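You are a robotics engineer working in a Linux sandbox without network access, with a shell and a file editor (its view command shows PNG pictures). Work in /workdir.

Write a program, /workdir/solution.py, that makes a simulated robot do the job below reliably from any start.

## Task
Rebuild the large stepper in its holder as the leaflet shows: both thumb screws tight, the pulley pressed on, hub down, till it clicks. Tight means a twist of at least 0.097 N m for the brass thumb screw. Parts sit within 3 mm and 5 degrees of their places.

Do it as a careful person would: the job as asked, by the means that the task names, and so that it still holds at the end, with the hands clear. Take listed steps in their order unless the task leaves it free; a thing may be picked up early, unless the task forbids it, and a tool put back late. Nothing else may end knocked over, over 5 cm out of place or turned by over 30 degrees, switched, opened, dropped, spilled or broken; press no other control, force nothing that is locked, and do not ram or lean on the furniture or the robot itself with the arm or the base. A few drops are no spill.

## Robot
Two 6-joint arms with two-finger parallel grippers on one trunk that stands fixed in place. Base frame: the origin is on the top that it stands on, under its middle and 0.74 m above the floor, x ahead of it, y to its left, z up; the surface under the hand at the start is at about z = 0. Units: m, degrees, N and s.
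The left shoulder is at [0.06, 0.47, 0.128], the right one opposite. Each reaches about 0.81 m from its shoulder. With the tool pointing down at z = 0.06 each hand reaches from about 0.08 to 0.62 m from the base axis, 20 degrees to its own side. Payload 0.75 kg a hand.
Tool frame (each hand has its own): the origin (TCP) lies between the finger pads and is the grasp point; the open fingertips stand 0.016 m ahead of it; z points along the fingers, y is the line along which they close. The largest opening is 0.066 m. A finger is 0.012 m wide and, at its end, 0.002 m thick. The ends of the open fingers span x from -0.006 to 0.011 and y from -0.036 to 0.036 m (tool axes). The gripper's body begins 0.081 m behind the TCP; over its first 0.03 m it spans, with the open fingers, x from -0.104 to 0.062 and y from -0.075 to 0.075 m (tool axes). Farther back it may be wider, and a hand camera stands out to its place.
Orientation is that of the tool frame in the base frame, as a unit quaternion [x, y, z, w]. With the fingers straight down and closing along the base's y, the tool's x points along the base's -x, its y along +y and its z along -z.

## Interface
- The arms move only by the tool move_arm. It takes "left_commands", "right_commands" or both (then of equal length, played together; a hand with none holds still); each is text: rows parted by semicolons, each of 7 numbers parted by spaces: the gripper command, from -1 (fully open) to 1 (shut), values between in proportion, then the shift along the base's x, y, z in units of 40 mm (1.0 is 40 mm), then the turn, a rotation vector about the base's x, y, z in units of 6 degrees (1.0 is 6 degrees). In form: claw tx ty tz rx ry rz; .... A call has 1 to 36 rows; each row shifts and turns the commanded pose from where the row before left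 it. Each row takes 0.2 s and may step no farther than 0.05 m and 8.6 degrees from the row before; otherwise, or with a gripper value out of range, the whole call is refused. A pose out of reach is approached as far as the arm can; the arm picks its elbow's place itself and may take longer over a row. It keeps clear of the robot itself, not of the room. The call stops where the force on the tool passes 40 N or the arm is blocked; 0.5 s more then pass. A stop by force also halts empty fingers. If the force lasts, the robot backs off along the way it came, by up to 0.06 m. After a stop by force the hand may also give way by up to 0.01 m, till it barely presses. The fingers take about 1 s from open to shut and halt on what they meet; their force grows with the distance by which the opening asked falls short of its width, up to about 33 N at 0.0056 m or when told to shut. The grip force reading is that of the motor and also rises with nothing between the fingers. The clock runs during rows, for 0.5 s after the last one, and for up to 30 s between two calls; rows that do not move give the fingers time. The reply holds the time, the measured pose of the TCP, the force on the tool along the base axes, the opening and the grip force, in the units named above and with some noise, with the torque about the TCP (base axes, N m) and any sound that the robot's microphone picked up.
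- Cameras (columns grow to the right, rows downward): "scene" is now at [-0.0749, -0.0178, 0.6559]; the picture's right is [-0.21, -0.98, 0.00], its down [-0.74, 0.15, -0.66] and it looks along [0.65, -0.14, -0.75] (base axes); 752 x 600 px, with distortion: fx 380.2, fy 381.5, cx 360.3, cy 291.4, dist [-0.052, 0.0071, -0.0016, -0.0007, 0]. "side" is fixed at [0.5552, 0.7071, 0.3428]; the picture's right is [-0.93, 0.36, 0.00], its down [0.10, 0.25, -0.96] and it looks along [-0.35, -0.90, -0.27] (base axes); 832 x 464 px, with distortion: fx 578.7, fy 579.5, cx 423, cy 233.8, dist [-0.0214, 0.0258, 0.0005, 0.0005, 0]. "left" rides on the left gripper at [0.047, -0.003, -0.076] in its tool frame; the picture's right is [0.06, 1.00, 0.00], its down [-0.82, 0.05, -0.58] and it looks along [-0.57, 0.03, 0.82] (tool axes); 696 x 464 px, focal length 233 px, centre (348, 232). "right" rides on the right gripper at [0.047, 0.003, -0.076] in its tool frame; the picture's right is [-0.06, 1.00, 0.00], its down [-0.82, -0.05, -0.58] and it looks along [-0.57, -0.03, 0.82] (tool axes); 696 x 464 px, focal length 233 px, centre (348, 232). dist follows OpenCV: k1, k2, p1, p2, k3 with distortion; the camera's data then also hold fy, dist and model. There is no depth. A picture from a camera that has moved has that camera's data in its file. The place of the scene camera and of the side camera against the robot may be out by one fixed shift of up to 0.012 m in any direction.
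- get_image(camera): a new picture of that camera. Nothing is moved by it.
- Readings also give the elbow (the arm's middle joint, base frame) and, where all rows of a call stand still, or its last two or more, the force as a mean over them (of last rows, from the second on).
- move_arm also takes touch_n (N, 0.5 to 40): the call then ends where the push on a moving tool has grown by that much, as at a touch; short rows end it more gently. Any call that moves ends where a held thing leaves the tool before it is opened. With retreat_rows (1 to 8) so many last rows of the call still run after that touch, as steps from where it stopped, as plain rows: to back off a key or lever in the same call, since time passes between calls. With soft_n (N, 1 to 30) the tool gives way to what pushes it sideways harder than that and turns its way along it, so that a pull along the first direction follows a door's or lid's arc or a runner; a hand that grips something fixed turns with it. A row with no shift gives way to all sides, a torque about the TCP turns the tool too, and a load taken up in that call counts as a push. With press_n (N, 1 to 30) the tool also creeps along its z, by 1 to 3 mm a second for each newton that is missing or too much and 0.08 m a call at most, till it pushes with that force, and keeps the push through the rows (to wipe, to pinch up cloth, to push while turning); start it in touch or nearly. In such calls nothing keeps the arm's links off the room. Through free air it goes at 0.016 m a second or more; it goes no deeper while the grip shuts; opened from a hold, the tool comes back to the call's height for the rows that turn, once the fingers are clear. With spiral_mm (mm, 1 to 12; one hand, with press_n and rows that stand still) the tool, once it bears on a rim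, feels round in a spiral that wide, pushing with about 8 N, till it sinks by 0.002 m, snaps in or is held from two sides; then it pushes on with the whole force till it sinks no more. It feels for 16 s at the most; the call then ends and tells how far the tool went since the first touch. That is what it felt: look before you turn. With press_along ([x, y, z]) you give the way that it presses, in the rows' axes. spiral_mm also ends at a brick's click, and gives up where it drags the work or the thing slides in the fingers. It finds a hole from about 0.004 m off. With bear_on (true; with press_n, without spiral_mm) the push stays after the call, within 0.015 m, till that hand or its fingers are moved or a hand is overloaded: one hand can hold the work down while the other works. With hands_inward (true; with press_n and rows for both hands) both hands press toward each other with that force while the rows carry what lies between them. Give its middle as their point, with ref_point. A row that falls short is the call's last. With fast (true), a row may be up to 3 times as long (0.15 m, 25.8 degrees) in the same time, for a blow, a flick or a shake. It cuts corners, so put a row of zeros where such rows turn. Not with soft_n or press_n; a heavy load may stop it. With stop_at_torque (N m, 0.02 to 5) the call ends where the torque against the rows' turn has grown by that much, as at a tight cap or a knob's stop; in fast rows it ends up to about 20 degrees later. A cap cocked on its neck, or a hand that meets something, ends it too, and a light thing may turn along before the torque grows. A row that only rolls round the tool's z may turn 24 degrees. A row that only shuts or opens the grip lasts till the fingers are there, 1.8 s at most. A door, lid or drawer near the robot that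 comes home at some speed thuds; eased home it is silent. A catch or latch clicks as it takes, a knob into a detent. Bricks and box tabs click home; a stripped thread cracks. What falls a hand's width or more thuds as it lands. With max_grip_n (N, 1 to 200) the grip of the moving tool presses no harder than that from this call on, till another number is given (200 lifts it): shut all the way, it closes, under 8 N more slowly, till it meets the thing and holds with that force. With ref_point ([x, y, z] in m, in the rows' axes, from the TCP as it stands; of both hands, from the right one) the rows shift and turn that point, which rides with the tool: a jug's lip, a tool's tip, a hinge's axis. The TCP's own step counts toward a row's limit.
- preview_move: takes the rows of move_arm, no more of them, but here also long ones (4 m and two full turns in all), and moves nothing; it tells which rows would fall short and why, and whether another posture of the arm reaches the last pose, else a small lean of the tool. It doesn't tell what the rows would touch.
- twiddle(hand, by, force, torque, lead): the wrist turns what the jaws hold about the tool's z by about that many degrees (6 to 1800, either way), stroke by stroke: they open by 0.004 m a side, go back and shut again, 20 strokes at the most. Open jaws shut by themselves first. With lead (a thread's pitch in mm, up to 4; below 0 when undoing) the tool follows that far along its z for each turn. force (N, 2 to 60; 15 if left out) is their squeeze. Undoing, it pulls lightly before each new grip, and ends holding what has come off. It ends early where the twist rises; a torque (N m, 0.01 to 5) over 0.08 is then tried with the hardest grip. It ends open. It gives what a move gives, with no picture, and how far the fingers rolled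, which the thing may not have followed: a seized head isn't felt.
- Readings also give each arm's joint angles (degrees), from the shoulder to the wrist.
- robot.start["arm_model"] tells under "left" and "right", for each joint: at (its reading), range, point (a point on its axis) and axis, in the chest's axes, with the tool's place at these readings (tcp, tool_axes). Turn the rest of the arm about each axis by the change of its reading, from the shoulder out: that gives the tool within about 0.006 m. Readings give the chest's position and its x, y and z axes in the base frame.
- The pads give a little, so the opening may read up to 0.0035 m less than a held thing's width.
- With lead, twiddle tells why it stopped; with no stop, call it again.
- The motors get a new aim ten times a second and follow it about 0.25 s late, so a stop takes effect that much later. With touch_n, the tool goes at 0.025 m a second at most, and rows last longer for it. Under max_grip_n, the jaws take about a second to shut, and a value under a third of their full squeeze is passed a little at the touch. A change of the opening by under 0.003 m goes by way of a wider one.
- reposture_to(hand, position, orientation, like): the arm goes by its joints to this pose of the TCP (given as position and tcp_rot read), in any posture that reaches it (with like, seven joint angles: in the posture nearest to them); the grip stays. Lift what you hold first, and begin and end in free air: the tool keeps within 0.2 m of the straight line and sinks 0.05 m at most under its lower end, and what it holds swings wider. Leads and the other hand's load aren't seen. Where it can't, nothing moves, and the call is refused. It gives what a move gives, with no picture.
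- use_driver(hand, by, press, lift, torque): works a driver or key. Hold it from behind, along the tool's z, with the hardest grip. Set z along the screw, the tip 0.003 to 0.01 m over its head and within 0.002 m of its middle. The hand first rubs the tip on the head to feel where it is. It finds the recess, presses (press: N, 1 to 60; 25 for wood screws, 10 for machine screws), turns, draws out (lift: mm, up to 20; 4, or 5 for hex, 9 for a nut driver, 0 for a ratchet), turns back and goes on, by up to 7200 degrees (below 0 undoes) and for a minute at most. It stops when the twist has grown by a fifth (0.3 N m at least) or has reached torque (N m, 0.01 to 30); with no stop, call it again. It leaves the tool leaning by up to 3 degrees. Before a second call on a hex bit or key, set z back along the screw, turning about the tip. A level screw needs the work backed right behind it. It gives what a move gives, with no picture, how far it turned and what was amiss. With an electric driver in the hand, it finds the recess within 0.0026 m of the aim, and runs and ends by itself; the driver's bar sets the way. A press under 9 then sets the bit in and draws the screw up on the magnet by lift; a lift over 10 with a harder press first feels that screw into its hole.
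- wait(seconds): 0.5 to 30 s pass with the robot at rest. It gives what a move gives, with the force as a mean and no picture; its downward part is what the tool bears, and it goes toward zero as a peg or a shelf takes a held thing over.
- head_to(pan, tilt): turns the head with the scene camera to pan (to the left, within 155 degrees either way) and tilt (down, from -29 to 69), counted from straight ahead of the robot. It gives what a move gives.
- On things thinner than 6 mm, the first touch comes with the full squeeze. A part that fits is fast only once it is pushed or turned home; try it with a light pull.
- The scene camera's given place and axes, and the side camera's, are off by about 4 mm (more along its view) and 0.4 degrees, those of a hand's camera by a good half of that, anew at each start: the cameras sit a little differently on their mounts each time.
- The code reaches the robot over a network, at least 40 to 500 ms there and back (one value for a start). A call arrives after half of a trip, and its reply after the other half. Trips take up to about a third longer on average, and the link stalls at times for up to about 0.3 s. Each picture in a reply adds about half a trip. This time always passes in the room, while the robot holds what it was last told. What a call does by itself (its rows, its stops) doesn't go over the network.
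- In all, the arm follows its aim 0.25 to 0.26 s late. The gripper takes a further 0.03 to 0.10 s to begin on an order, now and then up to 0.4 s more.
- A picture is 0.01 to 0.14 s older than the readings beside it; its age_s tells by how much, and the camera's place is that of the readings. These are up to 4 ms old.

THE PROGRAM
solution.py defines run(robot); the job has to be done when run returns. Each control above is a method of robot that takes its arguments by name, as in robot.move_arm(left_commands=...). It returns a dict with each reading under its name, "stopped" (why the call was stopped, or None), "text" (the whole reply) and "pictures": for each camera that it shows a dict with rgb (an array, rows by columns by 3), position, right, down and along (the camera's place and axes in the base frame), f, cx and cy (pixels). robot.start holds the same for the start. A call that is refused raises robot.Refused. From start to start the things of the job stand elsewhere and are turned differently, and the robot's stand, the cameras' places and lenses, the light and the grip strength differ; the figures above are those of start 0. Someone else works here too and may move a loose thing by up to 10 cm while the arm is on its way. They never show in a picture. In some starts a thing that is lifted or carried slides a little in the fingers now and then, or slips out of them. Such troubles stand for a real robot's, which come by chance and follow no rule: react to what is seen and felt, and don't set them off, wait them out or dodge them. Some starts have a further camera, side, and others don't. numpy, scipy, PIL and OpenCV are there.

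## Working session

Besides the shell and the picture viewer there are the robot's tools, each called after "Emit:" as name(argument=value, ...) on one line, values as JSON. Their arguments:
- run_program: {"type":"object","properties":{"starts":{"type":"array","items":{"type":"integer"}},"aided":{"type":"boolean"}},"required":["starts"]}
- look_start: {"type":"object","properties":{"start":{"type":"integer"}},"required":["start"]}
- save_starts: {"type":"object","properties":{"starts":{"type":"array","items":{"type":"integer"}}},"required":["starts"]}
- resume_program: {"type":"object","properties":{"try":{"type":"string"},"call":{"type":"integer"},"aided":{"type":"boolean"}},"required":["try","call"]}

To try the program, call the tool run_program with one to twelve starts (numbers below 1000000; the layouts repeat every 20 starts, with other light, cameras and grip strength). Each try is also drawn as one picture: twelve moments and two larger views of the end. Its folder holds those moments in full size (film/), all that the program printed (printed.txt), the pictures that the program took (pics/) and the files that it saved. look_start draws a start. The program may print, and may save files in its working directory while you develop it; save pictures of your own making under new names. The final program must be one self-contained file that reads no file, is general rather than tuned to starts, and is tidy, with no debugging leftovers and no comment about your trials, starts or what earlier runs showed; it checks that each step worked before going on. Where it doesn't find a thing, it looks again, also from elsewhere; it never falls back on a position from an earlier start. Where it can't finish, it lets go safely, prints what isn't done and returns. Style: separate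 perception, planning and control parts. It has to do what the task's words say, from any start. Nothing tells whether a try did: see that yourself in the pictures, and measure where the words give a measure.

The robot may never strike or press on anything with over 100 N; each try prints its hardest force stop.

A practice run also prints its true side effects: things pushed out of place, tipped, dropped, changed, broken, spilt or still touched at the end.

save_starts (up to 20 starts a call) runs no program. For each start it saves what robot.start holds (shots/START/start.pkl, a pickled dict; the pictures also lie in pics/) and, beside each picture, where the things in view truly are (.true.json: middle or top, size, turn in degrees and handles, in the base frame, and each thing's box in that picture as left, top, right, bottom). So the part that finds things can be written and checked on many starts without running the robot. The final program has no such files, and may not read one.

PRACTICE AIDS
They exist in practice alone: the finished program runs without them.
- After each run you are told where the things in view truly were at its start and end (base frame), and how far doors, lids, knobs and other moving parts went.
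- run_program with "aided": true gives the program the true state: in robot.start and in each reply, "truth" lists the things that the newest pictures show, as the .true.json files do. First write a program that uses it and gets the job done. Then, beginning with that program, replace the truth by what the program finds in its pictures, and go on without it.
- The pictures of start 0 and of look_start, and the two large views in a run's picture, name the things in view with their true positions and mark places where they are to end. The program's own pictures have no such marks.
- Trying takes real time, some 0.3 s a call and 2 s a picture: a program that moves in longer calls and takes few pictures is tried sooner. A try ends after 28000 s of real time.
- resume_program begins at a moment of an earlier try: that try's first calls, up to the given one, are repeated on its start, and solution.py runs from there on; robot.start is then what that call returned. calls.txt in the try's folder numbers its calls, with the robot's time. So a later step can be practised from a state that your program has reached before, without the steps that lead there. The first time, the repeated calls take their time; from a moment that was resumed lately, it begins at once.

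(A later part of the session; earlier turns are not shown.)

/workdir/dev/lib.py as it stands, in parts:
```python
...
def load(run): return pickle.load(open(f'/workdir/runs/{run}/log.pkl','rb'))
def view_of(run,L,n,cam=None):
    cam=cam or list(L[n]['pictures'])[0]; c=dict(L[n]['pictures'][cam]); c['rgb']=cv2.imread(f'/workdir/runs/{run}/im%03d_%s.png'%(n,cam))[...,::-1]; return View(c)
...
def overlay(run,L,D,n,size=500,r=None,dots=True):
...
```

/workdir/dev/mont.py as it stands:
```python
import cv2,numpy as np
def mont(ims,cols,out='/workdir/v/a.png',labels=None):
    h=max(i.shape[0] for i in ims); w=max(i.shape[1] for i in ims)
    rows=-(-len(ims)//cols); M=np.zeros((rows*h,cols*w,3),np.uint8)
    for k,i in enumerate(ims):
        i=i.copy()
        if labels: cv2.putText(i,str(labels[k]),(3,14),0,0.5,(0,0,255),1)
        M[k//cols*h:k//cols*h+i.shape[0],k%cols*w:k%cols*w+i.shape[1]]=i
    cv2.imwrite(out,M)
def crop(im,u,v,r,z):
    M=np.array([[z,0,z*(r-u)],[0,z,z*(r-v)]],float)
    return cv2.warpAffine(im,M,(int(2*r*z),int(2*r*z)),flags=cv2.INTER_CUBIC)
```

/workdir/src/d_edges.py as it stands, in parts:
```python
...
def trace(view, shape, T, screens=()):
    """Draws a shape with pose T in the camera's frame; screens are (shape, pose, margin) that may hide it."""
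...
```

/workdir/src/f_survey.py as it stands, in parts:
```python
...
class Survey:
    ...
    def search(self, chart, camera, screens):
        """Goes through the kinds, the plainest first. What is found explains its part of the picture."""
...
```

Emit:
run_program(starts=[400,403,405,407,409,410,411,413,415,416,417,418])

```text
start 400: the program ran to its end; ended at 256 s after 127 calls; force stops 0; side effects: none; picture: runs/019_start400/film.png
truly, at the start (base frame, m): motor holder middle [0.42, 0.038, 0.009], turned -176.0 degrees; rear end cap middle [0.293, 0.219, 0.018], turned -18.0 degrees; wound stator middle [0.415, 0.257, 0.029], turned 68.0 degrees; toothed rotor middle [0.314, -0.292, 0.016], turned 3.0 degrees; front end cap middle [0.302, 0.048, 0.01], turned -6.0 degrees; brass thumb screw middle [0.423, -0.189, 0.049], turned -87.0 degrees; brass thumb screw middle [0.363, -0.192, 0.049], turned -87.0 degrees; blue belt pulley middle [0.273, -0.02, 0.009], turned -55.0 degrees; large stepper parts board middle [0.355, -0.14, 0.022], turned -87.0 degrees; large stepper parts board middle [0.392, 0.224, 0.005], turned -77.0 degrees; large stepper leaflet middle [0.63, 0.05, 0.133], turned -90.0 degrees
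truly, at the end (base frame, m): motor holder middle [0.42, 0.038, 0.009], turned -176.0 degrees; rear end cap middle [0.419, 0.041, 0.021], turned -176.0 degrees; wound stator middle [0.419, 0.038, 0.048], turned 4.0 degrees; toothed rotor middle [0.323, 0.3, 0.243], turned 107.0 degrees; front end cap middle [0.302, 0.048, 0.01], turned -6.0 degrees; brass thumb screw middle [0.423, -0.189, 0.049], turned -87.0 degrees; brass thumb screw middle [0.363, -0.192, 0.049], turned -87.0 degrees; blue belt pulley middle [0.273, -0.02, 0.009], turned -55.0 degrees; large stepper parts board middle [0.392, 0.223, 0.005], turned -77.0 degrees; large stepper parts board middle [0.355, -0.14, 0.022], turned -87.0 degrees; orange t-shirt middle [0.353, 0.592, 0.048], its own corners (two of the hem, then the upper outer ends) [[0.447, 0.601, 0.008], [0.343, 0.573, 0.006], [0.434, 0.721, 0.016], [0.422, 0.533, 0.005]], the middle of its top edge [0.243, 0.625, 0.009], 12% lying open; white laundry basket middle [0.455, 0.615, 0.043], turned -90.0 degrees; large stepper leaflet middle [0.63, 0.05, 0.133], turned -90.0 degrees
Trouble: the rotor isn't where it should be
Trouble: the rotor isn't where it should be
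Trouble: the rotor isn't where it should be
Trouble: the rotor isn't where it should be
Trouble: the rotor isn't where it should be
The rotor is still in the left hand.
Not done: install the rotor.
Not done: install the front end cap.
Not done: install the thumb screw.
Not done: install the thumb screw.
Not done: tighten the thumb screw.
Not done: tighten the thumb screw.
Not done: install the pulley.
END left 7 twists [] calls 128 robot 256 s real 434 s cpu 36 s

start 403: the program ran to its end; ended at 680 s after 497 calls; force stops 0; side effects: none; picture: runs/019_start403/film.png
truly, at the start (base frame, m): motor holder middle [0.377, 0.052, 0.009], turned -91.0 degrees; rear end cap middle [0.318, 0.315, 0.018], turned 111.0 degrees; wound stator middle [0.141, 0.109, 0.02], turned 94.0 degrees; toothed rotor middle [0.379, 0.164, 0.052], turned -94.0 degrees; front end cap middle [0.517, -0.25, 0.01], turned -132.0 degrees; brass thumb screw middle [0.4, -0.215, 0.049], turned -94.0 degrees; brass thumb screw middle [0.34, -0.211, 0.049], turned -94.0 degrees; blue belt pulley middle [0.482, 0.082, 0.009], turned -35.0 degrees; large stepper parts board middle [0.339, -0.159, 0.022], turned -94.0 degrees; large stepper parts board middle [0.355, 0.23, 0.005], turned -90.0 degrees; large stepper leaflet middle [0.63, 0.05, 0.133], turned -90.0 degrees
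truly, at the end (base frame, m): motor holder middle [0.377, 0.053, 0.009], turned -91.0 degrees; rear end cap middle [0.373, 0.053, 0.021], turned -92.0 degrees; wound stator middle [0.377, 0.053, 0.048], turned 88.0 degrees; toothed rotor middle [0.377, 0.053, 0.064], turned -113.0 degrees; front end cap middle [0.377, 0.053, 0.076], turned -92.0 degrees; brass thumb screw middle [0.356, 0.075, 0.061], turned -150.0 degrees; brass thumb screw middle [0.397, 0.03, 0.061], turned -146.0 degrees; blue belt pulley middle [0.377, 0.053, 0.097], turned -7.0 degrees; large stepper parts board middle [0.355, 0.23, 0.005], turned -90.0 degrees; large stepper parts board middle [0.339, -0.159, 0.022], turned -94.0 degrees; orange t-shirt middle [0.353, 0.592, 0.048], its own corners (two of the hem, then the upper outer ends) [[0.447, 0.601, 0.008], [0.343, 0.573, 0.006], [0.434, 0.721, 0.016], [0.422, 0.533, 0.005]], the middle of its top edge [0.243, 0.625, 0.009], 12% lying open; white laundry basket middle [0.455, 0.615, 0.043], turned -90.0 degrees; large stepper leaflet middle [0.63, 0.05, 0.133], turned -90.0 degrees; green t-shirt middle [0.561, 0.621, 0.05], its own corners (two of the hem, then the upper outer ends) [[0.463, 0.664, 0.006], [0.495, 0.645, 0.005], [0.464, 0.581, 0.034], [0.465, 0.596, 0.008]], the middle of its top edge [0.62, 0.6, 0.082], 13% lying open
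END left 0 twists [0.165, 0.159] calls 498 robot 680 s real 1535 s cpu 52 s

start 405: the program ran to its end; ended at 738 s after 523 calls; force stops 0; side effects: none; picture: runs/019_start405/film.png
truly, at the start (base frame, m): motor holder middle [0.406, -0.057, 0.009], turned -94.0 degrees; rear end cap middle [0.242, 0.056, 0.016], turned 125.0 degrees; wound stator middle [0.381, 0.207, 0.029], turned 118.0 degrees; toothed rotor middle [0.177, -0.025, 0.043], turned 122.0 degrees; front end cap middle [0.168, -0.209, 0.01], turned -136.0 degrees; brass thumb screw middle [0.437, -0.292, 0.049], turned -87.0 degrees; brass thumb screw middle [0.377, -0.295, 0.049], turned -87.0 degrees; blue belt pulley middle [0.312, -0.267, 0.018], turned 72.0 degrees; large stepper parts board middle [0.353, 0.131, 0.005], turned -86.0 degrees; large stepper parts board middle [0.37, -0.244, 0.022], turned -87.0 degrees; large stepper leaflet middle [0.625, -0.019, 0.133], turned -90.0 degrees; orange t-shirt middle [0.353, 0.493, 0.048], its own corners (two of the hem, then the upper outer ends) [[0.447, 0.501, 0.008], [0.342, 0.473, 0.006], [0.433, 0.622, 0.016], [0.422, 0.433, 0.005]], the middle of its top edge [0.242, 0.525, 0.009], 12% lying open
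truly, at the end (base frame, m): motor holder middle [0.406, -0.057, 0.009], turned -94.0 degrees; rear end cap middle [0.403, -0.057, 0.021], turned -95.0 degrees; wound stator middle [0.406, -0.057, 0.048], turned -95.0 degrees; toothed rotor middle [0.406, -0.058, 0.064], turned 100.0 degrees; front end cap middle [0.406, -0.058, 0.076], turned -95.0 degrees; brass thumb screw middle [0.426, -0.081, 0.061], turned -94.0 degrees; brass thumb screw middle [0.387, -0.034, 0.061], turned -121.0 degrees; blue belt pulley middle [0.406, -0.058, 0.097], turned 47.0 degrees; large stepper parts board middle [0.37, -0.243, 0.022], turned -87.0 degrees; orange t-shirt middle [0.353, 0.493, 0.048], its own corners (two of the hem, then the upper outer ends) [[0.447, 0.501, 0.008], [0.342, 0.473, 0.006], [0.433, 0.622, 0.016], [0.422, 0.433, 0.005]], the middle of its top edge [0.242, 0.525, 0.009], 12% lying open; large stepper parts board middle [0.353, 0.131, 0.005], turned -86.0 degrees; white laundry basket middle [0.455, 0.515, 0.043], turned -90.0 degrees; green t-shirt middle [0.561, 0.521, 0.05], its own corners (two of the hem, then the upper outer ends) [[0.463, 0.564, 0.006], [0.495, 0.546, 0.005], [0.464, 0.481, 0.034], [0.465, 0.496, 0.008]], the middle of its top edge [0.62, 0.5, 0.082], 13% lying open; large stepper leaflet middle [0.625, -0.019, 0.133], turned -90.0 degrees
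Trouble: the right arm was stopped: stopped in row 19 (right hand): the held thing left the tool; the commanded pose is now the measured one
END left 0 twists [0.14, 0.12] calls 524 robot 738 s real 1633 s cpu 51 s

start 407: the program ran to its end; ended at 795 s after 545 calls; force stops 0; side effects: none; picture: runs/019_start407/film.png
truly, at the start (base frame, m): motor holder middle [0.44, 0.049, 0.009], turned 79.0 degrees; rear end cap middle [0.268, 0.235, 0.018], turned 133.0 degrees; wound stator middle [0.46, 0.206, 0.027], turned -34.0 degrees; toothed rotor middle [0.261, 0.085, 0.043], turned 3.0 degrees; front end cap middle [0.205, -0.136, 0.01], turned 99.0 degrees; brass thumb screw middle [0.444, -0.215, 0.049], turned -94.0 degrees; brass thumb screw middle [0.384, -0.21, 0.049], turned -94.0 degrees; blue belt pulley middle [0.238, -0.208, 0.009], turned 123.0 degrees; large stepper parts board middle [0.383, -0.158, 0.022], turned -94.0 degrees; large stepper parts board middle [0.349, 0.241, 0.005], turned -99.0 degrees; large stepper leaflet middle [0.623, 0.033, 0.133], turned -91.0 degrees
truly, at the end (base frame, m): motor holder middle [0.44, 0.049, 0.009], turned 79.0 degrees; rear end cap middle [0.444, 0.048, 0.021], turned 79.0 degrees; wound stator middle [0.44, 0.048, 0.048], turned -101.0 degrees; toothed rotor middle [0.44, 0.049, 0.064], turned 5.0 degrees; front end cap middle [0.44, 0.049, 0.076], turned 79.0 degrees; brass thumb screw middle [0.457, 0.023, 0.061], turned -62.0 degrees; brass thumb screw middle [0.424, 0.074, 0.061], turned -83.0 degrees; blue belt pulley middle [0.44, 0.049, 0.097], turned -162.0 degrees; large stepper parts board middle [0.348, 0.241, 0.005], turned -99.0 degrees; large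 stepper parts board middle [0.383, -0.159, 0.022], turned -95.0 degrees; orange t-shirt middle [0.353, 0.592, 0.048], its own corners (two of the hem, then the upper outer ends) [[0.447, 0.601, 0.008], [0.343, 0.573, 0.006], [0.434, 0.721, 0.016], [0.422, 0.533, 0.005]], the middle of its top edge [0.243, 0.625, 0.009], 12% lying open; white laundry basket middle [0.455, 0.615, 0.043], turned -90.0 degrees; large stepper leaflet middle [0.623, 0.033, 0.133], turned -91.0 degrees; green t-shirt middle [0.561, 0.621, 0.05], its own corners (two of the hem, then the upper outer ends) [[0.463, 0.664, 0.006], [0.495, 0.645, 0.005], [0.464, 0.581, 0.034], [0.465, 0.596, 0.008]], the middle of its top edge [0.62, 0.6, 0.082], 13% lying open
Trouble: the pulley isn't where it should be
Trouble: the pulley doesn't go in
END left 0 twists [0.159, 0.121] calls 546 robot 795 s real 1740 s cpu 63 s

start 409: the program ran to its end; ended at 755 s after 526 calls; force stops 0; side effects: none; picture: runs/019_start409/film.png
truly, at the start (base frame, m): motor holder middle [0.36, 0.046, 0.009], turned 23.0 degrees; rear end cap middle [0.4, 0.325, 0.018], turned -174.0 degrees; wound stator middle [0.209, 0.09, 0.02], turned -95.0 degrees; toothed rotor middle [0.236, -0.153, 0.043], turned -173.0 degrees; front end cap middle [0.463, -0.304, 0.01], turned -126.0 degrees; brass thumb screw middle [0.42, -0.182, 0.049], turned -90.0 degrees; brass thumb screw middle [0.36, -0.182, 0.049], turned -90.0 degrees; blue belt pulley middle [0.275, 0.175, 0.018], turned -177.0 degrees; large stepper leaflet middle [0.579, 0.071, 0.133], turned -91.0 degrees; large stepper parts board middle [0.355, -0.13, 0.022], turned -90.0 degrees; large stepper parts board middle [0.341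, 0.256, 0.005], turned -82.0 degrees
truly, at the end (base frame, m): motor holder middle [0.36, 0.046, 0.009], turned 23.0 degrees; rear end cap middle [0.361, 0.043, 0.021], turned 22.0 degrees; wound stator middle [0.36, 0.046, 0.048], turned -158.0 degrees; toothed rotor middle [0.36, 0.046, 0.064], turned -135.0 degrees; front end cap middle [0.36, 0.047, 0.076], turned -158.0 degrees; brass thumb screw middle [0.348, 0.018, 0.061], turned -98.0 degrees; brass thumb screw middle [0.372, 0.074, 0.061], turned -82.0 degrees; blue belt pulley middle [0.36, 0.046, 0.097], turned 162.0 degrees; large stepper parts board middle [0.344, 0.259, 0.005], turned -81.0 degrees; large stepper parts board middle [0.355, -0.13, 0.022], turned -90.0 degrees; orange t-shirt middle [0.353, 0.592, 0.048], its own corners (two of the hem, then the upper outer ends) [[0.447, 0.601, 0.008], [0.343, 0.573, 0.006], [0.434, 0.721, 0.016], [0.422, 0.533, 0.005]], the middle of its top edge [0.243, 0.625, 0.009], 12% lying open; large stepper leaflet middle [0.579, 0.071, 0.133], turned -91.0 degrees; white laundry basket middle [0.455, 0.615, 0.043], turned -90.0 degrees
Trouble: the left arm was stopped: stopped in row 7 (left hand): the held thing left the tool; the commanded pose is now the measured one
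END left 0 twists [0.152, 0.129] calls 527 robot 755 s real 1644 s cpu 55 s

start 410: the program ran to its end; ended at 745 s after 490 calls; force stops 0; side effects: none; picture: runs/019_start410/film.png
truly, at the start (base frame, m): motor holder middle [0.269, 0.03, 0.009], turned 2.0 degrees; rear end cap middle [0.199, 0.195, 0.009], turned -149.0 degrees; wound stator middle [0.433, 0.326, 0.029], turned 154.0 degrees; toothed rotor middle [0.179, -0.156, 0.016], turned -90.0 degrees; front end cap middle [0.468, 0.064, 0.01], turned 84.0 degrees; brass thumb screw middle [0.42, -0.183, 0.049], turned -87.0 degrees; brass thumb screw middle [0.36, -0.187, 0.049], turned -87.0 degrees; blue belt pulley middle [0.383, -0.278, 0.009], turned -173.0 degrees; large stepper parts board middle [0.353, -0.135, 0.022], turned -87.0 degrees; large stepper parts board middle [0.351, 0.256, 0.005], turned -78.0 degrees; large stepper leaflet middle [0.627, 0.049, 0.133], turned -88.0 degrees
truly, at the end (base frame, m): motor holder middle [0.269, 0.03, 0.009], turned 2.0 degrees; rear end cap middle [0.269, 0.026, 0.021], turned 1.0 degrees; wound stator middle [0.269, 0.03, 0.048], turned -179.0 degrees; toothed rotor middle [0.269, 0.03, 0.064], turned -40.0 degrees; front end cap middle [0.269, 0.03, 0.076], turned 1.0 degrees; brass thumb screw middle [0.248, 0.008, 0.061], turned -116.0 degrees; brass thumb screw middle [0.29, 0.052, 0.061], turned -133.0 degrees; blue belt pulley middle [0.269, 0.03, 0.097], turned -123.0 degrees; large stepper parts board middle [0.351, 0.256, 0.005], turned -78.0 degrees; large stepper parts board middle [0.352, -0.136, 0.022], turned -87.0 degrees; orange t-shirt middle [0.353, 0.593, 0.048], its own corners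 (two of the hem, then the upper outer ends) [[0.447, 0.601, 0.008], [0.342, 0.573, 0.006], [0.433, 0.722, 0.016], [0.422, 0.533, 0.005]], the middle of its top edge [0.242, 0.625, 0.009], 12% lying open; white laundry basket middle [0.455, 0.615, 0.043], turned -90.0 degrees; large stepper leaflet middle [0.627, 0.049, 0.133], turned -88.0 degrees; green t-shirt middle [0.561, 0.621, 0.05], its own corners (two of the hem, then the upper outer ends) [[0.463, 0.664, 0.006], [0.495, 0.646, 0.005], [0.464, 0.581, 0.034], [0.465, 0.596, 0.008]], the middle of its top edge [0.62, 0.6, 0.082], 13% lying open
Trouble: the right arm was stopped: stopped in row 10 (right hand): the held thing left the tool; the commanded pose is now the measured one
Trouble: the front end cap isn't where it should be
END left 0 twists [0.181, 0.175] calls 491 robot 745 s real 1498 s cpu 61 s

start 411: the program ran to its end; ended at 1143 s after 761 calls; force stops 0; side effects: none; picture: runs/019_start411/film.png
truly, at the start (base frame, m): motor holder middle [0.36, -0.013, 0.009], turned -88.0 degrees; rear end cap middle [0.186, -0.052, 0.009], turned 84.0 degrees; wound stator middle [0.176, 0.044, 0.02], turned -149.0 degrees; toothed rotor middle [0.367, 0.058, 0.023], turned 21.0 degrees; front end cap middle [0.2, -0.225, 0.019], turned -102.0 degrees; brass thumb screw middle [0.354, -0.252, 0.049], turned -88.0 degrees; brass thumb screw middle [0.294, -0.253, 0.049], turned -88.0 degrees; blue belt pulley middle [0.42, -0.216, 0.009], turned -65.0 degrees; large stepper parts board middle [0.3, 0.183, 0.005], turned -90.0 degrees; large stepper parts board middle [0.287, -0.202, 0.022], turned -88.0 degrees; large stepper leaflet middle [0.568, 0.028, 0.133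], turned -87.0 degrees
truly, at the end (base frame, m): motor holder middle [0.36, -0.013, 0.009], turned -88.0 degrees; rear end cap middle [0.356, -0.013, 0.021], turned -89.0 degrees; wound stator middle [0.36, -0.013, 0.048], turned -89.0 degrees; toothed rotor middle [0.36, -0.013, 0.064], turned -105.0 degrees; front end cap middle [0.36, -0.013, 0.076], turned -89.0 degrees; brass thumb screw middle [0.338, 0.008, 0.061], turned -112.0 degrees; brass thumb screw middle [0.382, -0.034, 0.061], turned -122.0 degrees; blue belt pulley middle [0.36, -0.013, 0.097], turned -4.0 degrees; large stepper parts board middle [0.287, -0.202, 0.022], turned -88.0 degrees; large stepper parts board middle [0.3, 0.184, 0.005], turned -90.0 degrees; orange t-shirt middle [0.303, 0.542, 0.048], its own corners (two of the hem, then the upper outer ends) [[0.397, 0.551, 0.008], [0.293, 0.523, 0.006], [0.383, 0.671, 0.016], [0.372, 0.483, 0.005]], the middle of its top edge [0.193, 0.575, 0.008], 12% lying open; white laundry basket middle [0.405, 0.565, 0.043], turned -90.0 degrees; green t-shirt middle [0.511, 0.571, 0.05], its own corners (two of the hem, then the upper outer ends) [[0.413, 0.614, 0.006], [0.445, 0.595, 0.005], [0.414, 0.531, 0.034], [0.415, 0.546, 0.008]], the middle of its top edge [0.57, 0.55, 0.082], 13% lying open; large stepper leaflet middle [0.568, 0.028, 0.133], turned -87.0 degrees
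Trouble: the rotor isn't where it should be
Trouble: the rotor isn't where it should be
Trouble: the rotor isn't where it should be
Trouble: the thumb screw doesn't get tight
A thumb screw is down, but its twist read only 0.071 N m.
END left 0 twists [0.109, 0.071] calls 762 robot 1143 s real 2312 s cpu 82 s

start 413: the program ran to its end; ended at 689 s after 480 calls; force stops 0; side effects: none; picture: runs/019_start413/film.png
truly, at the start (base frame, m): motor holder middle [0.308, 0.057, 0.009], turned -175.0 degrees; rear end cap middle [0.379, 0.171, 0.018], turned -105.0 degrees; wound stator middle [0.431, 0.308, 0.027], turned -6.0 degrees; toothed rotor middle [0.492, 0.213, 0.043], turned -121.0 degrees; front end cap middle [0.394, -0.275, 0.01], turned -42.0 degrees; brass thumb screw middle [0.42, -0.182, 0.049], turned -90.0 degrees; brass thumb screw middle [0.36, -0.182, 0.049], turned -90.0 degrees; blue belt pulley middle [0.141, 0.083, 0.009], turned 26.0 degrees; large stepper parts board middle [0.355, -0.13, 0.022], turned -90.0 degrees; large stepper parts board middle [0.337, 0.225, 0.005], turned -92.0 degrees; large stepper leaflet middle [0.63, 0.05, 0.133], turned -90.0 degrees
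truly, at the end (base frame, m): motor holder middle [0.308, 0.058, 0.009], turned -175.0 degrees; rear end cap middle [0.308, 0.061, 0.021], turned -175.0 degrees; wound stator middle [0.308, 0.058, 0.048], turned 5.0 degrees; toothed rotor middle [0.308, 0.058, 0.064], turned -146.0 degrees; front end cap middle [0.308, 0.058, 0.076], turned 5.0 degrees; brass thumb screw middle [0.327, 0.081, 0.061], turned -122.0 degrees; brass thumb screw middle [0.288, 0.035, 0.061], turned -113.0 degrees; blue belt pulley middle [0.308, 0.058, 0.097], turned 16.0 degrees; large stepper parts board middle [0.337, 0.225, 0.005], turned -92.0 degrees; large stepper parts board middle [0.354, -0.13, 0.022], turned -90.0 degrees; orange t-shirt middle [0.353, 0.592, 0.048], its own corners (two of the hem, then the upper outer ends) [[0.447, 0.601, 0.008], [0.343, 0.573, 0.006], [0.434, 0.721, 0.016], [0.422, 0.533, 0.005]], the middle of its top edge [0.243, 0.625, 0.009], 12% lying open; white laundry basket middle [0.455, 0.615, 0.043], turned -90.0 degrees; large stepper leaflet middle [0.63, 0.05, 0.133], turned -90.0 degrees; green t-shirt middle [0.561, 0.621, 0.05], its own corners (two of the hem, then the upper outer ends) [[0.463, 0.664, 0.006], [0.495, 0.645, 0.005], [0.464, 0.581, 0.034], [0.465, 0.596, 0.008]], the middle of its top edge [0.62, 0.6, 0.082], 13% lying open
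A thumb screw is down, but its twist read only 0.062 N m.
END left 0 twists [0.062, 0.127] calls 481 robot 688 s real 1418 s cpu 47 s

start 415: the program ran to its end; ended at 657 s after 473 calls; force stops 0; side effects: none; picture: runs/019_start415/film.png
truly, at the start (base frame, m): motor holder middle [0.228, 0.035, 0.009], turned 12.0 degrees; rear end cap middle [0.351, 0.317, 0.017], turned 152.0 degrees; wound stator middle [0.383, 0.161, 0.029], turned -59.0 degrees; toothed rotor middle [0.244, -0.158, 0.052], turned 96.0 degrees; front end cap middle [0.409, 0.047, 0.01], turned 134.0 degrees; brass thumb screw middle [0.384, -0.187, 0.049], turned -78.0 degrees; brass thumb screw middle [0.326, -0.2, 0.049], turned -78.0 degrees; blue belt pulley middle [0.216, 0.137, 0.009], turned 163.0 degrees; large stepper parts board middle [0.313, 0.23, 0.005], turned -97.0 degrees; large stepper leaflet middle [0.58, 0.05, 0.133], turned -90.0 degrees; large stepper parts board middle [0.309, -0.151, 0.022], turned -78.0 degrees
truly, at the end (base frame, m): motor holder middle [0.228, 0.035, 0.009], turned 12.0 degrees; rear end cap middle [0.228, 0.031, 0.021], turned 12.0 degrees; wound stator middle [0.228, 0.035, 0.048], turned -169.0 degrees; toothed rotor middle [0.227, 0.035, 0.064], turned 108.0 degrees; front end cap middle [0.228, 0.035, 0.076], turned -169.0 degrees; brass thumb screw middle [0.211, 0.009, 0.061], turned -139.0 degrees; brass thumb screw middle [0.244, 0.06, 0.061], turned -107.0 degrees; blue belt pulley middle [0.227, 0.035, 0.097], turned 173.0 degrees; large stepper parts board middle [0.313, 0.23, 0.005], turned -97.0 degrees; large stepper parts board middle [0.309, -0.151, 0.022], turned -78.0 degrees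; orange t-shirt middle [0.303, 0.592, 0.048], its own corners (two of the hem, then the upper outer ends) [[0.397, 0.601, 0.008], [0.293, 0.573, 0.006], [0.384, 0.721, 0.016], [0.372, 0.533, 0.005]], the middle of its top edge [0.193, 0.625, 0.009], 12% lying open; large stepper leaflet middle [0.58, 0.05, 0.133], turned -90.0 degrees; white laundry basket middle [0.405, 0.615, 0.043], turned -90.0 degrees; green t-shirt middle [0.511, 0.621, 0.05], its own corners (two of the hem, then the upper outer ends) [[0.413, 0.664, 0.006], [0.445, 0.645, 0.005], [0.414, 0.581, 0.034], [0.415, 0.596, 0.008]], the middle of its top edge [0.57, 0.6, 0.082], 13% lying open
END left 0 twists [0.108, 0.116] calls 474 robot 657 s real 1391 s cpu 50 s

start 416: the program ran to its end; ended at 858 s after 475 calls; force stops 0; side effects: none; picture: runs/019_start416/film.png
truly, at the start (base frame, m): motor holder middle [0.403, 0.047, 0.009], turned -105.0 degrees; rear end cap middle [0.278, 0.248, 0.018], turned 91.0 degrees; wound stator middle [0.277, 0.093, 0.02], turned -93.0 degrees; toothed rotor middle [0.412, -0.288, 0.043], turned -85.0 degrees; front end cap middle [0.19, 0.075, 0.01], turned -136.0 degrees; brass thumb screw middle [0.42, -0.182, 0.049], turned -90.0 degrees; brass thumb screw middle [0.36, -0.182, 0.049], turned -90.0 degrees; blue belt pulley middle [0.499, 0.063, 0.009], turned 172.0 degrees; large stepper parts board middle [0.355, -0.13, 0.022], turned -90.0 degrees; large stepper parts board middle [0.363, 0.231, 0.005], turned -87.0 degrees; large stepper leaflet middle [0.625, 0.017, 0.133], turned -90.0 degrees
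truly, at the end (base frame, m): motor holder middle [0.403, 0.047, 0.009], turned -105.0 degrees; rear end cap middle [0.4, 0.048, 0.021], turned -106.0 degrees; wound stator middle [0.403, 0.047, 0.048], turned -106.0 degrees; toothed rotor middle [0.403, 0.047, 0.064], turned -23.0 degrees; front end cap middle [0.403, 0.047, 0.076], turned -106.0 degrees; brass thumb screw middle [0.388, 0.074, 0.061], turned -166.0 degrees; brass thumb screw middle [0.418, 0.021, 0.061], turned -111.0 degrees; blue belt pulley middle [0.403, 0.047, 0.097], turned -158.0 degrees; large stepper parts board middle [0.363, 0.231, 0.005], turned -87.0 degrees; large stepper parts board middle [0.355, -0.13, 0.022], turned -90.0 degrees; orange t-shirt middle [0.353, 0.592, 0.048], its own corners (two of the hem, then the upper outer ends) [[0.447, 0.601, 0.008], [0.343, 0.573, 0.006], [0.434, 0.721, 0.016], [0.422, 0.533, 0.005]], the middle of its top edge [0.243, 0.625, 0.009], 12% lying open; white laundry basket middle [0.455, 0.615, 0.043], turned -90.0 degrees; large stepper leaflet middle [0.625, 0.017, 0.133], turned -90.0 degrees; green t-shirt middle [0.561, 0.621, 0.05], its own corners (two of the hem, then the upper outer ends) [[0.463, 0.664, 0.006], [0.495, 0.645, 0.005], [0.464, 0.581, 0.034], [0.465, 0.596, 0.008]], the middle of its top edge [0.62, 0.6, 0.082], 13% lying open
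END left 0 twists [0.111, 0.114] calls 476 robot 858 s real 1699 s cpu 51 s

start 417: the program ran to its end; ended at 269 s after 84 calls; force stops 0; side effects: none; picture: runs/019_start417/film.png
truly, at the start (base frame, m): motor holder middle [0.447, 0.048, 0.009], turned -102.0 degrees; rear end cap middle [0.171, 0.258, 0.009], turned 175.0 degrees; wound stator middle [0.415, 0.289, 0.029], turned 52.0 degrees; toothed rotor middle [0.299, 0.063, 0.043], turned 6.0 degrees; front end cap middle [0.224, 0.109, 0.01], turned 94.0 degrees; brass thumb screw middle [0.42, -0.182, 0.049], turned -90.0 degrees; brass thumb screw middle [0.36, -0.182, 0.049], turned -90.0 degrees; blue belt pulley middle [0.241, -0.287, 0.009], turned -160.0 degrees; large stepper parts board middle [0.355, -0.13, 0.022], turned -90.0 degrees; large stepper parts board middle [0.384, 0.235, 0.005], turned -84.0 degrees; large stepper leaflet middle [0.632, 0.041, 0.133], turned -90.0 degrees; orange t-shirt middle [0.353, 0.592, 0.048], its own corners (two of the hem, then the upper outer ends) [[0.447, 0.601, 0.008], [0.343, 0.573, 0.006], [0.434, 0.721, 0.016], [0.422, 0.533, 0.005]], the middle of its top edge [0.243, 0.625, 0.009], 12% lying open
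truly, at the end (base frame, m): motor holder middle [0.447, 0.048, 0.009], turned -102.0 degrees; rear end cap middle [0.485, 0.062, 0.025], turned -73.0 degrees; wound stator middle [0.415, 0.289, 0.029], turned 52.0 degrees; toothed rotor middle [0.299, 0.063, 0.043], turned 6.0 degrees; front end cap middle [0.224, 0.109, 0.01], turned 94.0 degrees; brass thumb screw middle [0.42, -0.182, 0.049], turned -90.0 degrees; brass thumb screw middle [0.36, -0.182, 0.049], turned -90.0 degrees; blue belt pulley middle [0.241, -0.287, 0.009], turned -160.0 degrees; large stepper parts board middle [0.384, 0.235, 0.005], turned -84.0 degrees; large stepper parts board middle [0.355, -0.13, 0.022], turned -90.0 degrees; orange t-shirt middle [0.353, 0.592, 0.048], its own corners (two of the hem, then the upper outer ends) [[0.447, 0.601, 0.008], [0.343, 0.573, 0.006], [0.434, 0.721, 0.016], [0.422, 0.533, 0.005]], the middle of its top edge [0.243, 0.625, 0.009], 12% lying open; white laundry basket middle [0.455, 0.615, 0.043], turned -90.0 degrees; large stepper leaflet middle [0.632, 0.041, 0.133], turned -90.0 degrees; green t-shirt middle [0.561, 0.621, 0.05], its own corners (two of the hem, then the upper outer ends) [[0.463, 0.664, 0.006], [0.495, 0.645, 0.005], [0.464, 0.581, 0.034], [0.465, 0.596, 0.008]], the middle of its top edge [0.62, 0.6, 0.082], 13% lying open
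Trouble: the left arm was stopped: stopped in row 24 (left hand): the held thing left the tool; the commanded pose is now the measured one
Trouble: the rear end cap has left the fingers
Trouble: the rear end cap isn't where it was seen
Trouble: the rear end cap isn't where it was seen
Trouble: the rear end cap isn't where it was seen
Trouble: the rear end cap isn't where it was seen
Not done: install the rear end cap.
Not done: install the stator.
Not done: install the rotor.
Not done: install the front end cap.
Not done: install the thumb screw.
Not done: install the thumb screw.
Not done: tighten the thumb screw.
Not done: tighten the thumb screw.
Not done: install the pulley.
END left 9 twists [] calls 85 robot 269 s real 412 s cpu 81 s

start 418: the program ran to its end; ended at 837 s after 558 calls; force stops 0; side effects: none; picture: runs/019_start418/film.png
truly, at the start (base frame, m): motor holder middle [0.339, 0.034, 0.009], turned -176.0 degrees; rear end cap middle [0.472, 0.288, 0.018], turned -80.0 degrees; wound stator middle [0.428, 0.178, 0.029], turned 93.0 degrees; toothed rotor middle [0.332, 0.177, 0.052], turned 4.0 degrees; front end cap middle [0.165, -0.091, 0.01], turned 29.0 degrees; brass thumb screw middle [0.429, -0.195, 0.049], turned -91.0 degrees; brass thumb screw middle [0.369, -0.194, 0.049], turned -91.0 degrees; blue belt pulley middle [0.197, -0.21, 0.009], turned -149.0 degrees; large stepper parts board middle [0.365, -0.142, 0.022], turned -91.0 degrees; large stepper parts board middle [0.36, 0.256, 0.005], turned -97.0 degrees; large stepper leaflet middle [0.59, -0.001, 0.133], turned -90.0 degrees
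truly, at the end (base frame, m): motor holder middle [0.339, 0.034, 0.009], turned -176.0 degrees; rear end cap middle [0.339, 0.038, 0.021], turned -177.0 degrees; wound stator middle [0.34, 0.034, 0.048], turned 3.0 degrees; toothed rotor middle [0.339, 0.034, 0.064], turned 7.0 degrees; front end cap middle [0.339, 0.034, 0.076], turned 3.0 degrees; brass thumb screw middle [0.36, 0.057, 0.061], turned -137.0 degrees; brass thumb screw middle [0.319, 0.012, 0.061], turned -118.0 degrees; blue belt pulley middle [0.339, 0.034, 0.097], turned 154.0 degrees; large stepper parts board middle [0.36, 0.256, 0.005], turned -97.0 degrees; large stepper parts board middle [0.365, -0.143, 0.022], turned -91.0 degrees; orange t-shirt middle [0.353, 0.593, 0.048], its own corners (two of the hem, then the upper outer ends) [[0.447, 0.601, 0.008], [0.342, 0.573, 0.006], [0.433, 0.722, 0.016], [0.422, 0.533, 0.005]], the middle of its top edge [0.242, 0.625, 0.009], 12% lying open; white laundry basket middle [0.455, 0.615, 0.043], turned -90.0 degrees; large stepper leaflet middle [0.59, -0.001, 0.133], turned -90.0 degrees; green t-shirt middle [0.561, 0.621, 0.05], its own corners (two of the hem, then the upper outer ends) [[0.463, 0.664, 0.006], [0.495, 0.646, 0.005], [0.464, 0.581, 0.034], [0.465, 0.596, 0.008]], the middle of its top edge [0.62, 0.6, 0.082], 13% lying open
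A thumb screw is down, but its twist read only 0.072 N m.
A thumb screw is down, but its twist read only 0.082 N m.
END left 0 twists [0.072, 0.082] calls 559 robot 836 s real 1752 s cpu 49 s
```

```bash
cd /workdir && cat > dev/tw2.py <<'E'
import re,glob,sys,numpy as np
for f in sorted(glob.glob('/workdir/runs/%s_*/trace.txt'%sys.argv[1])):
    screws=[]; 
    for l in open(f):
        if '== tighten' in l: screws.append(dict(free=[],grips=[[]],F=[]))
        m=re.search(r'ROLL 20 twist ([-\d.]+).*grip ([\d.]+)',l)
        if m:
            if float(m[2])<18: screws[-1]['free'].append(float(m[1]))
            else: screws[-1]['grips'][-1].append(float(m[1])); screws[-1]['F'].append(float(m[2]))
        if 'FIRM' in l: screws[-1]['grips'].append([]); screws[-1]['tilt']=l.split()[-1]
    for s in screws:
        g=[x for x in s['grips'] if x]
        if g: print(f.split('/')[3][-3:],'F %.0f tilt %s'%(np.mean(s['F']),s['tilt']),'free %.3f(%d)'%(np.mean(s['free'] or [0]),len(s['free'])),'first %.3f later %.3f'%(np.mean([x[0] for x in g]),np.mean(sum([x[1:] for x in g],[]) or [0])),'|',' '.join('%d:%.2f'%(len(x),np.mean(x)) for x in g))
E
python dev/tw2.py 019
```

```text
403 F 33 tilt 2 free 0.092(7) first 0.141 later 0.178 | 4:0.13 7:0.12 3:0.13 3:0.23 3:0.21 3:0.24 3:0.22
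403 F 33 tilt 0 free 0.106(7) first 0.207 later 0.258 | 3:0.26 3:0.23 3:0.23 3:0.24
405 F 29 tilt 0 free 0.077(7) first 0.113 later 0.139 | 7:0.08 7:0.10 4:0.15 3:0.18 3:0.19 3:0.20
405 F 29 tilt 2 free 0.100(7) first 0.183 later 0.214 | 2:0.15 3:0.22 3:0.21 3:0.20 3:0.22
407 F 33 tilt 0 free 0.098(7) first 0.182 later 0.264 | 3:0.24 3:0.22 3:0.22 2:0.27
407 F 33 tilt 8 free 0.093(7) first 0.243 later 0.208 | 1:0.24 3:0.24 2:0.21 3:0.21
409 F 33 tilt 0 free 0.095(7) first 0.190 later 0.246 | 3:0.23 3:0.23 3:0.23 3:0.21
409 F 33 tilt 0 free 0.094(7) first 0.136 later 0.144 | 6:0.09 7:0.07 3:0.21 3:0.20 3:0.21 3:0.21
410 F 33 tilt 0 free 0.083(7) first 0.248 later 0.265 | 3:0.28 3:0.23 3:0.25 2:0.28
410 F 33 tilt 0 free 0.079(7) first 0.206 later 0.254 | 3:0.21 3:0.30 3:0.23 3:0.22
411 F 25 tilt 2 free 0.081(7) first 0.205 later 0.151 | 3:0.17 3:0.15 3:0.18 3:0.19 3:0.16 3:0.16 3:0.16 3:0.18 3:0.17 3:0.18 3:0.16 3:0.18
411 F 25 tilt 0 free 0.000(0) first 0.185 later 0.175 | 3:0.18 3:0.17 3:0.18 3:0.15 3:0.20 3:0.16 3:0.20
411 F 25 tilt 2 free 0.105(7) first 0.225 later 0.173 | 3:0.21 3:0.19 3:0.19 3:0.20 3:0.19 3:0.17 3:0.19 3:0.19 3:0.18 3:0.20
413 F 24 tilt 0 free 0.088(7) first 0.189 later 0.160 | 3:0.17 3:0.18 3:0.16 3:0.17 3:0.18 3:0.19 3:0.14 3:0.16
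413 F 24 tilt 0 free 0.081(7) first 0.132 later 0.212 | 3:0.19 3:0.20 3:0.17 3:0.18
415 F 33 tilt 0 free 0.089(7) first 0.251 later 0.197 | 3:0.24 3:0.22 3:0.19 3:0.21
415 F 33 tilt 0 free 0.127(7) first 0.224 later 0.244 | 3:0.24 3:0.25 3:0.25 3:0.21
416 F 30 tilt 6 free 0.111(7) first 0.203 later 0.210 | 2:0.23 3:0.19 3:0.20 3:0.21 3:0.21 3:0.21 3:0.20
416 F 30 tilt 0 free 0.117(7) first 0.265 later 0.228 | 3:0.24 3:0.23 3:0.25 3:0.24
418 F 23 tilt 2 free 0.117(7) first 0.192 later 0.185 | 3:0.21 3:0.20 6:0.19 3:0.21 3:0.20 3:0.19 3:0.20 7:0.15
418 F 23 tilt 0 free 0.107(7) first 0.180 later 0.174 | 3:0.21 4:0.16 3:0.19 4:0.15 7:0.17 3:0.17 4:0.18 3:0.21
```

```bash
cd /workdir && grep -v "miss \|SURVEY" runs/019_start400/trace.txt | awk '/== install \[.rotor/{f=1} f' | grep -v "holder  \|rear end cap  \|stator   " | cut -c1-170 | head -60
```

```text
[ 57   97] == install ['rotor']
[ 58  102]  move l pos [328.6 300.7 252.6] lag [ 0.25 -1.04 -0.21 -0.01  0.26 -0.35] F [ 4.2 -3.3  1.8] open 66.0
[ 58  102] == check_motor []
[ 59  106]  move r pos [362.1   6.8 166.1] lag [ 0.28 -0.84 -0.28 -0.46 -0.81  0.69] F [-3.4 -9.3 -1.7] open 66.0
[ 61  110]  move r pos [421.9 -18.3 143.1] lag [-0.06 -0.69  0.14 -0.17 -0.49  0.16] F [-2.2 -0.5  2.3] open 66.0
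[ 63  114]  move r pos [414.9  17.8 135.6] lag [ 0.45 -0.53 -0.1  -0.33 -0.13  0.57] F [0.6 1.4 2.1] open 66.0
[ 64  114] == inspect ['rotor']
[ 65  118]  move r pos [ 335.  -271.6  141.5] lag [ 0.09 -0.22 -0.1  -0.   -0.04  0.18] F [1.1 0.6 2.7] open 66.0
[ 66  118] IDENT rotor False False [ 319. -282.   20.] tilt 89 yaw -87 [0.68 0.49 0.67]
[ 67  123]  move r pos [ 316.7 -262.1  144.1] lag [ 0.48 -1.14 -0.07 -0.07 -0.01  0.05] F [4.2 4.  1. ] open 66.0
[ 68  123]    r rotor         sup 0.71 vis 114 sur 2.0 ok  d[ 3.4  7.2 -2.7 13.7  5.3 -0.2]
[ 68  123] IDENT rotor True True [ 319. -277.   14.] tilt 87 yaw 94 [0.67 0.53 0.69]
[ 68  123] == shift ['rotor']
[ 68  123] PICK rotor right at [ 321. -306.   13.] tilt 87 slant 3/90 cost 8.61 [ 36.   6. 125.   4.  48. -60.]
[ 69  130]  move r pos [ 319.  -276.3   66.2] lag [ 0.11 -0.23  0.    0.03 -0.09  0.23] F [0.6 0.4 2.3] open 52.0
[ 70  130]    r rotor         sup 0.64 vis 138 sur 0.8 ok  d[ 0.4  0.8 -0.   0.1  0.1 -0.2]
[ 71  132]  move r pos [ 319.2 -276.2   52.3] lag [ 0.25 -0.4   0.35  0.41 -0.62 -0.01] F [1.2 1.4 2.5] open 52.0
[ 72  132]    r rotor         sup 0.67 vis 136 sur 1.1 ok  d[ 0.4  0.1  0.  -0.1 -0.4 -0.1]
[ 73  134]  move r pos [ 318.6 -275.    23.9] lag [ 0.21 -0.16 -0.02  0.06  0.09  0.05] F [0.7 0.3 2.3] open 52.0
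[ 74  134]    r rotor         sup 0.59 vis 139 sur 2.3 ok  d[-1.3  0.3 -0.2  0.1  0.7 -0.4]
[ 75  136]  move r pos [ 316.9 -275.6   23.6] lag [ 0.31 -0.35 -0.76 -0.01 -0.27  0.43] F [-3.  -4.  -0.6] open 52.0
[ 76  136]    r rotor         sup 0.61 vis 143 sur 0.8 ok  d[-0.2 -0.   0.2 -0.1  0.2 -0.2]
[ 77  137]  move r pos [ 317.6 -275.4   24.4] lag [ 0.27 -0.94 -0.59 -0.33 -0.51  0.88] F [-2.7 -2.3 -3. ] open 52.0
[ 78  137]    r rotor         sup 0.60 vis 142 sur 0.7 ok  d[-0.1 -0.1 -0.1  0.1  0.2 -0.2]
[ 80  141]  move r pos [ 316.5 -275.1   48.4] lag [ 0.14 -1.4  -1.03 -0.21 -0.1   0.72] F [-0.2 -1.  -7.1] open 31.0
[ 81  141]    r rotor         sup 0.55 vis 130 sur 0.7 meh d[-0.9  0.5 -0.   0.3  1.2 -0.4]
[ 81  141] == put_down ['rotor']
[ 82  148]  move r pos [ 198.  -145.6   51.2] lag [ 0.31  0.04 -0.47  0.15  0.11  0.41] F [0.6 0.6 0.6] open 31.0
[ 83  148]    r rotor         sup 0.60 vis 131 sur 0.5 ok  d[ 0.1 -0.  -0.   0.1  0.  -0.3]
[ 84  151]  move r pos [ 198.2 -144.8   33.4] lag [-0.31 -0.24 -0.24  0.31 -0.02 -0.36] F [-0.5  0.9 -0.2] open 31.0
[ 85  151]    r rotor         sup 0.60 vis 131 sur 0.8 ok  d[-0.1 -0.1 -0.1  0.   0.1 -0.2]
[ 86  153]  move r pos [ 198.6 -144.2   24.7] lag [-0.45 -0.    0.16  0.55 -0.67 -0.7 ] F [-0.6 -0.8 10.5] open 31.0
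[ 86  153] == let_go ['rotor']
[ 87  154]  move r pos [ 198.6 -144.2   24.7] lag [-0.02 -0.69 -0.51  0.21 -0.03  0.09] F [-1.5 -2.  -1.7] open 31.0
[ 89  158]  move r pos [ 198.6 -143.4   67.8] lag [ 0.02 -1.35 -0.85 -0.05 -0.13  0.33] F [-0.9 -0.7 -3.6] open 41.0
[ 90  158]    r rotor         sup 0.62 vis 132 sur 0.8 ok  d[ 1.1  0.5 -0.8  0.5 -1.2  0.1]
[ 90  158] PUT rotor [ 196. -148.   14.] tilt 88.8
[ 90  158] == install ['rotor']
[ 90  158] == shift ['rotor']
[ 90  158] PICK rotor left at [ 182. -172.   14.] tilt 89 slant 44/45 cost 2.05 [-68.  48.  66. -47.  50.  77.]
[ 91  166]  move r pos [ 329.8 -299.1  249.1] lag [-0.3  -0.11 -1.11 -0.03  0.2  -0.06] F [-5.  -2.1 -3.1] open 41.0
[ 92  172]  move l pos [ 198.7 -143.4   69. ] lag [-0.3  -0.8   0.37 -0.91 -0.46  0.86] F [ 0.1 -1.3  2.5] open 52.0
[ 93  172]    l rotor         sup 0.66 vis 159 sur 1.9 ok  d[-2.9 -1.4 -0.3 -0.5  1.  -0.3]
[ 94  174]  move l pos [ 197.9 -143.6   54.9] lag [ 0.29 -0.74  0.15 -0.84 -0.39  0.44] F [-1.  -0.7  2.3] open 52.0
[ 95  174]    l rotor         sup 0.62 vis 157 sur 0.8 ok  d[-0.  -0.1  0.1 -0.3 -0.  -0.2]
[ 96  176]  move l pos [ 199.9 -143.2   25.9] lag [-0.17 -0.68  0.13 -0.96 -0.3   0.67] F [ 0.8 -0.6  3.5] open 52.0
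[ 97  176]    l rotor         sup 0.58 vis 141 sur 0.6 ok  d[-0.3  0.1  0.1 -0.  -0.   0.3]
[ 99  180]  move l pos [ 197.7 -142.6   42.5] lag [-0.08 -2.67 -1.42 -0.01  0.09 -0.92] F [-0.6  0.  -7.1] open 31.0
[100  180]    l rotor         sup 0.61 vis 137 sur 0.9 ok  d[-0.3 -1.   0.  -0.6  0.4 -0.3]
[100  180] == put_down ['rotor']
[102  191]  move l pos [355.3 155.9  72.1] lag [ 0.1  -0.41  0.51 -0.25 -0.78  0.46] F [1.5 0.2 7.8] open 31.0
[103  191]    l rotor         sup 0.52 vis 137 sur 1.5 meh d[-0.  -0.  -0.5 -0.1  0.3 -0.2]
[104  193]  move l pos [355.  154.5  67.9] lag [-0.41  1.05  0.6   1.05 -2.11  0.66] F [-1.3  3.9 23.7] open 31.4
[105  193]    l rotor         sup 0.42 vis 139 sur 1.6 BAD d[ 0.1  0.1  0.1 -0.3  0.1  0.3]
[105  193] TROUBLE the rotor isn't where it should be
[105  193] == recover []
[106  197]  move l pos [356.4 154.  100.9] lag [-0.15 -2.21 -0.86 -0.65  0.2  -0.16] F [-0.8  0.  -6. ] open 31.0
[107  202]  move l pos [330.4 300.3 249.6] lag [-0.5  -1.15 -1.39  0.08  0.3   0.31] F [ 1.2 -0.4 -7.6] open 31.0
[108  202] HEAD 0 leaflet (array([0.55, 0.04]), 1) places 163 clutter 3
[108  202] == install ['rotor']
```

```bash
cd /workdir/dev && cat > /tmp/z.py <<'E'
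import sys; sys.path.insert(0,'/workdir/dev')
from lib import *
run='019_start400'; L,D=load(run)
ims=[]
for n in 66,68:
    v=view_of(run,L,n); ims.append(crop((255*(v.rgb[...,::-1]/255).clip(0,1)**0.7).astype(np.uint8),348,232,110,225/110))
for n in 68,70:
    ims.append(overlay(run,L,D,n,size=450))
mont(ims,4,labels=[66,68,68,70])
E
python /tmp/z.py
```

```text
(no output)
```

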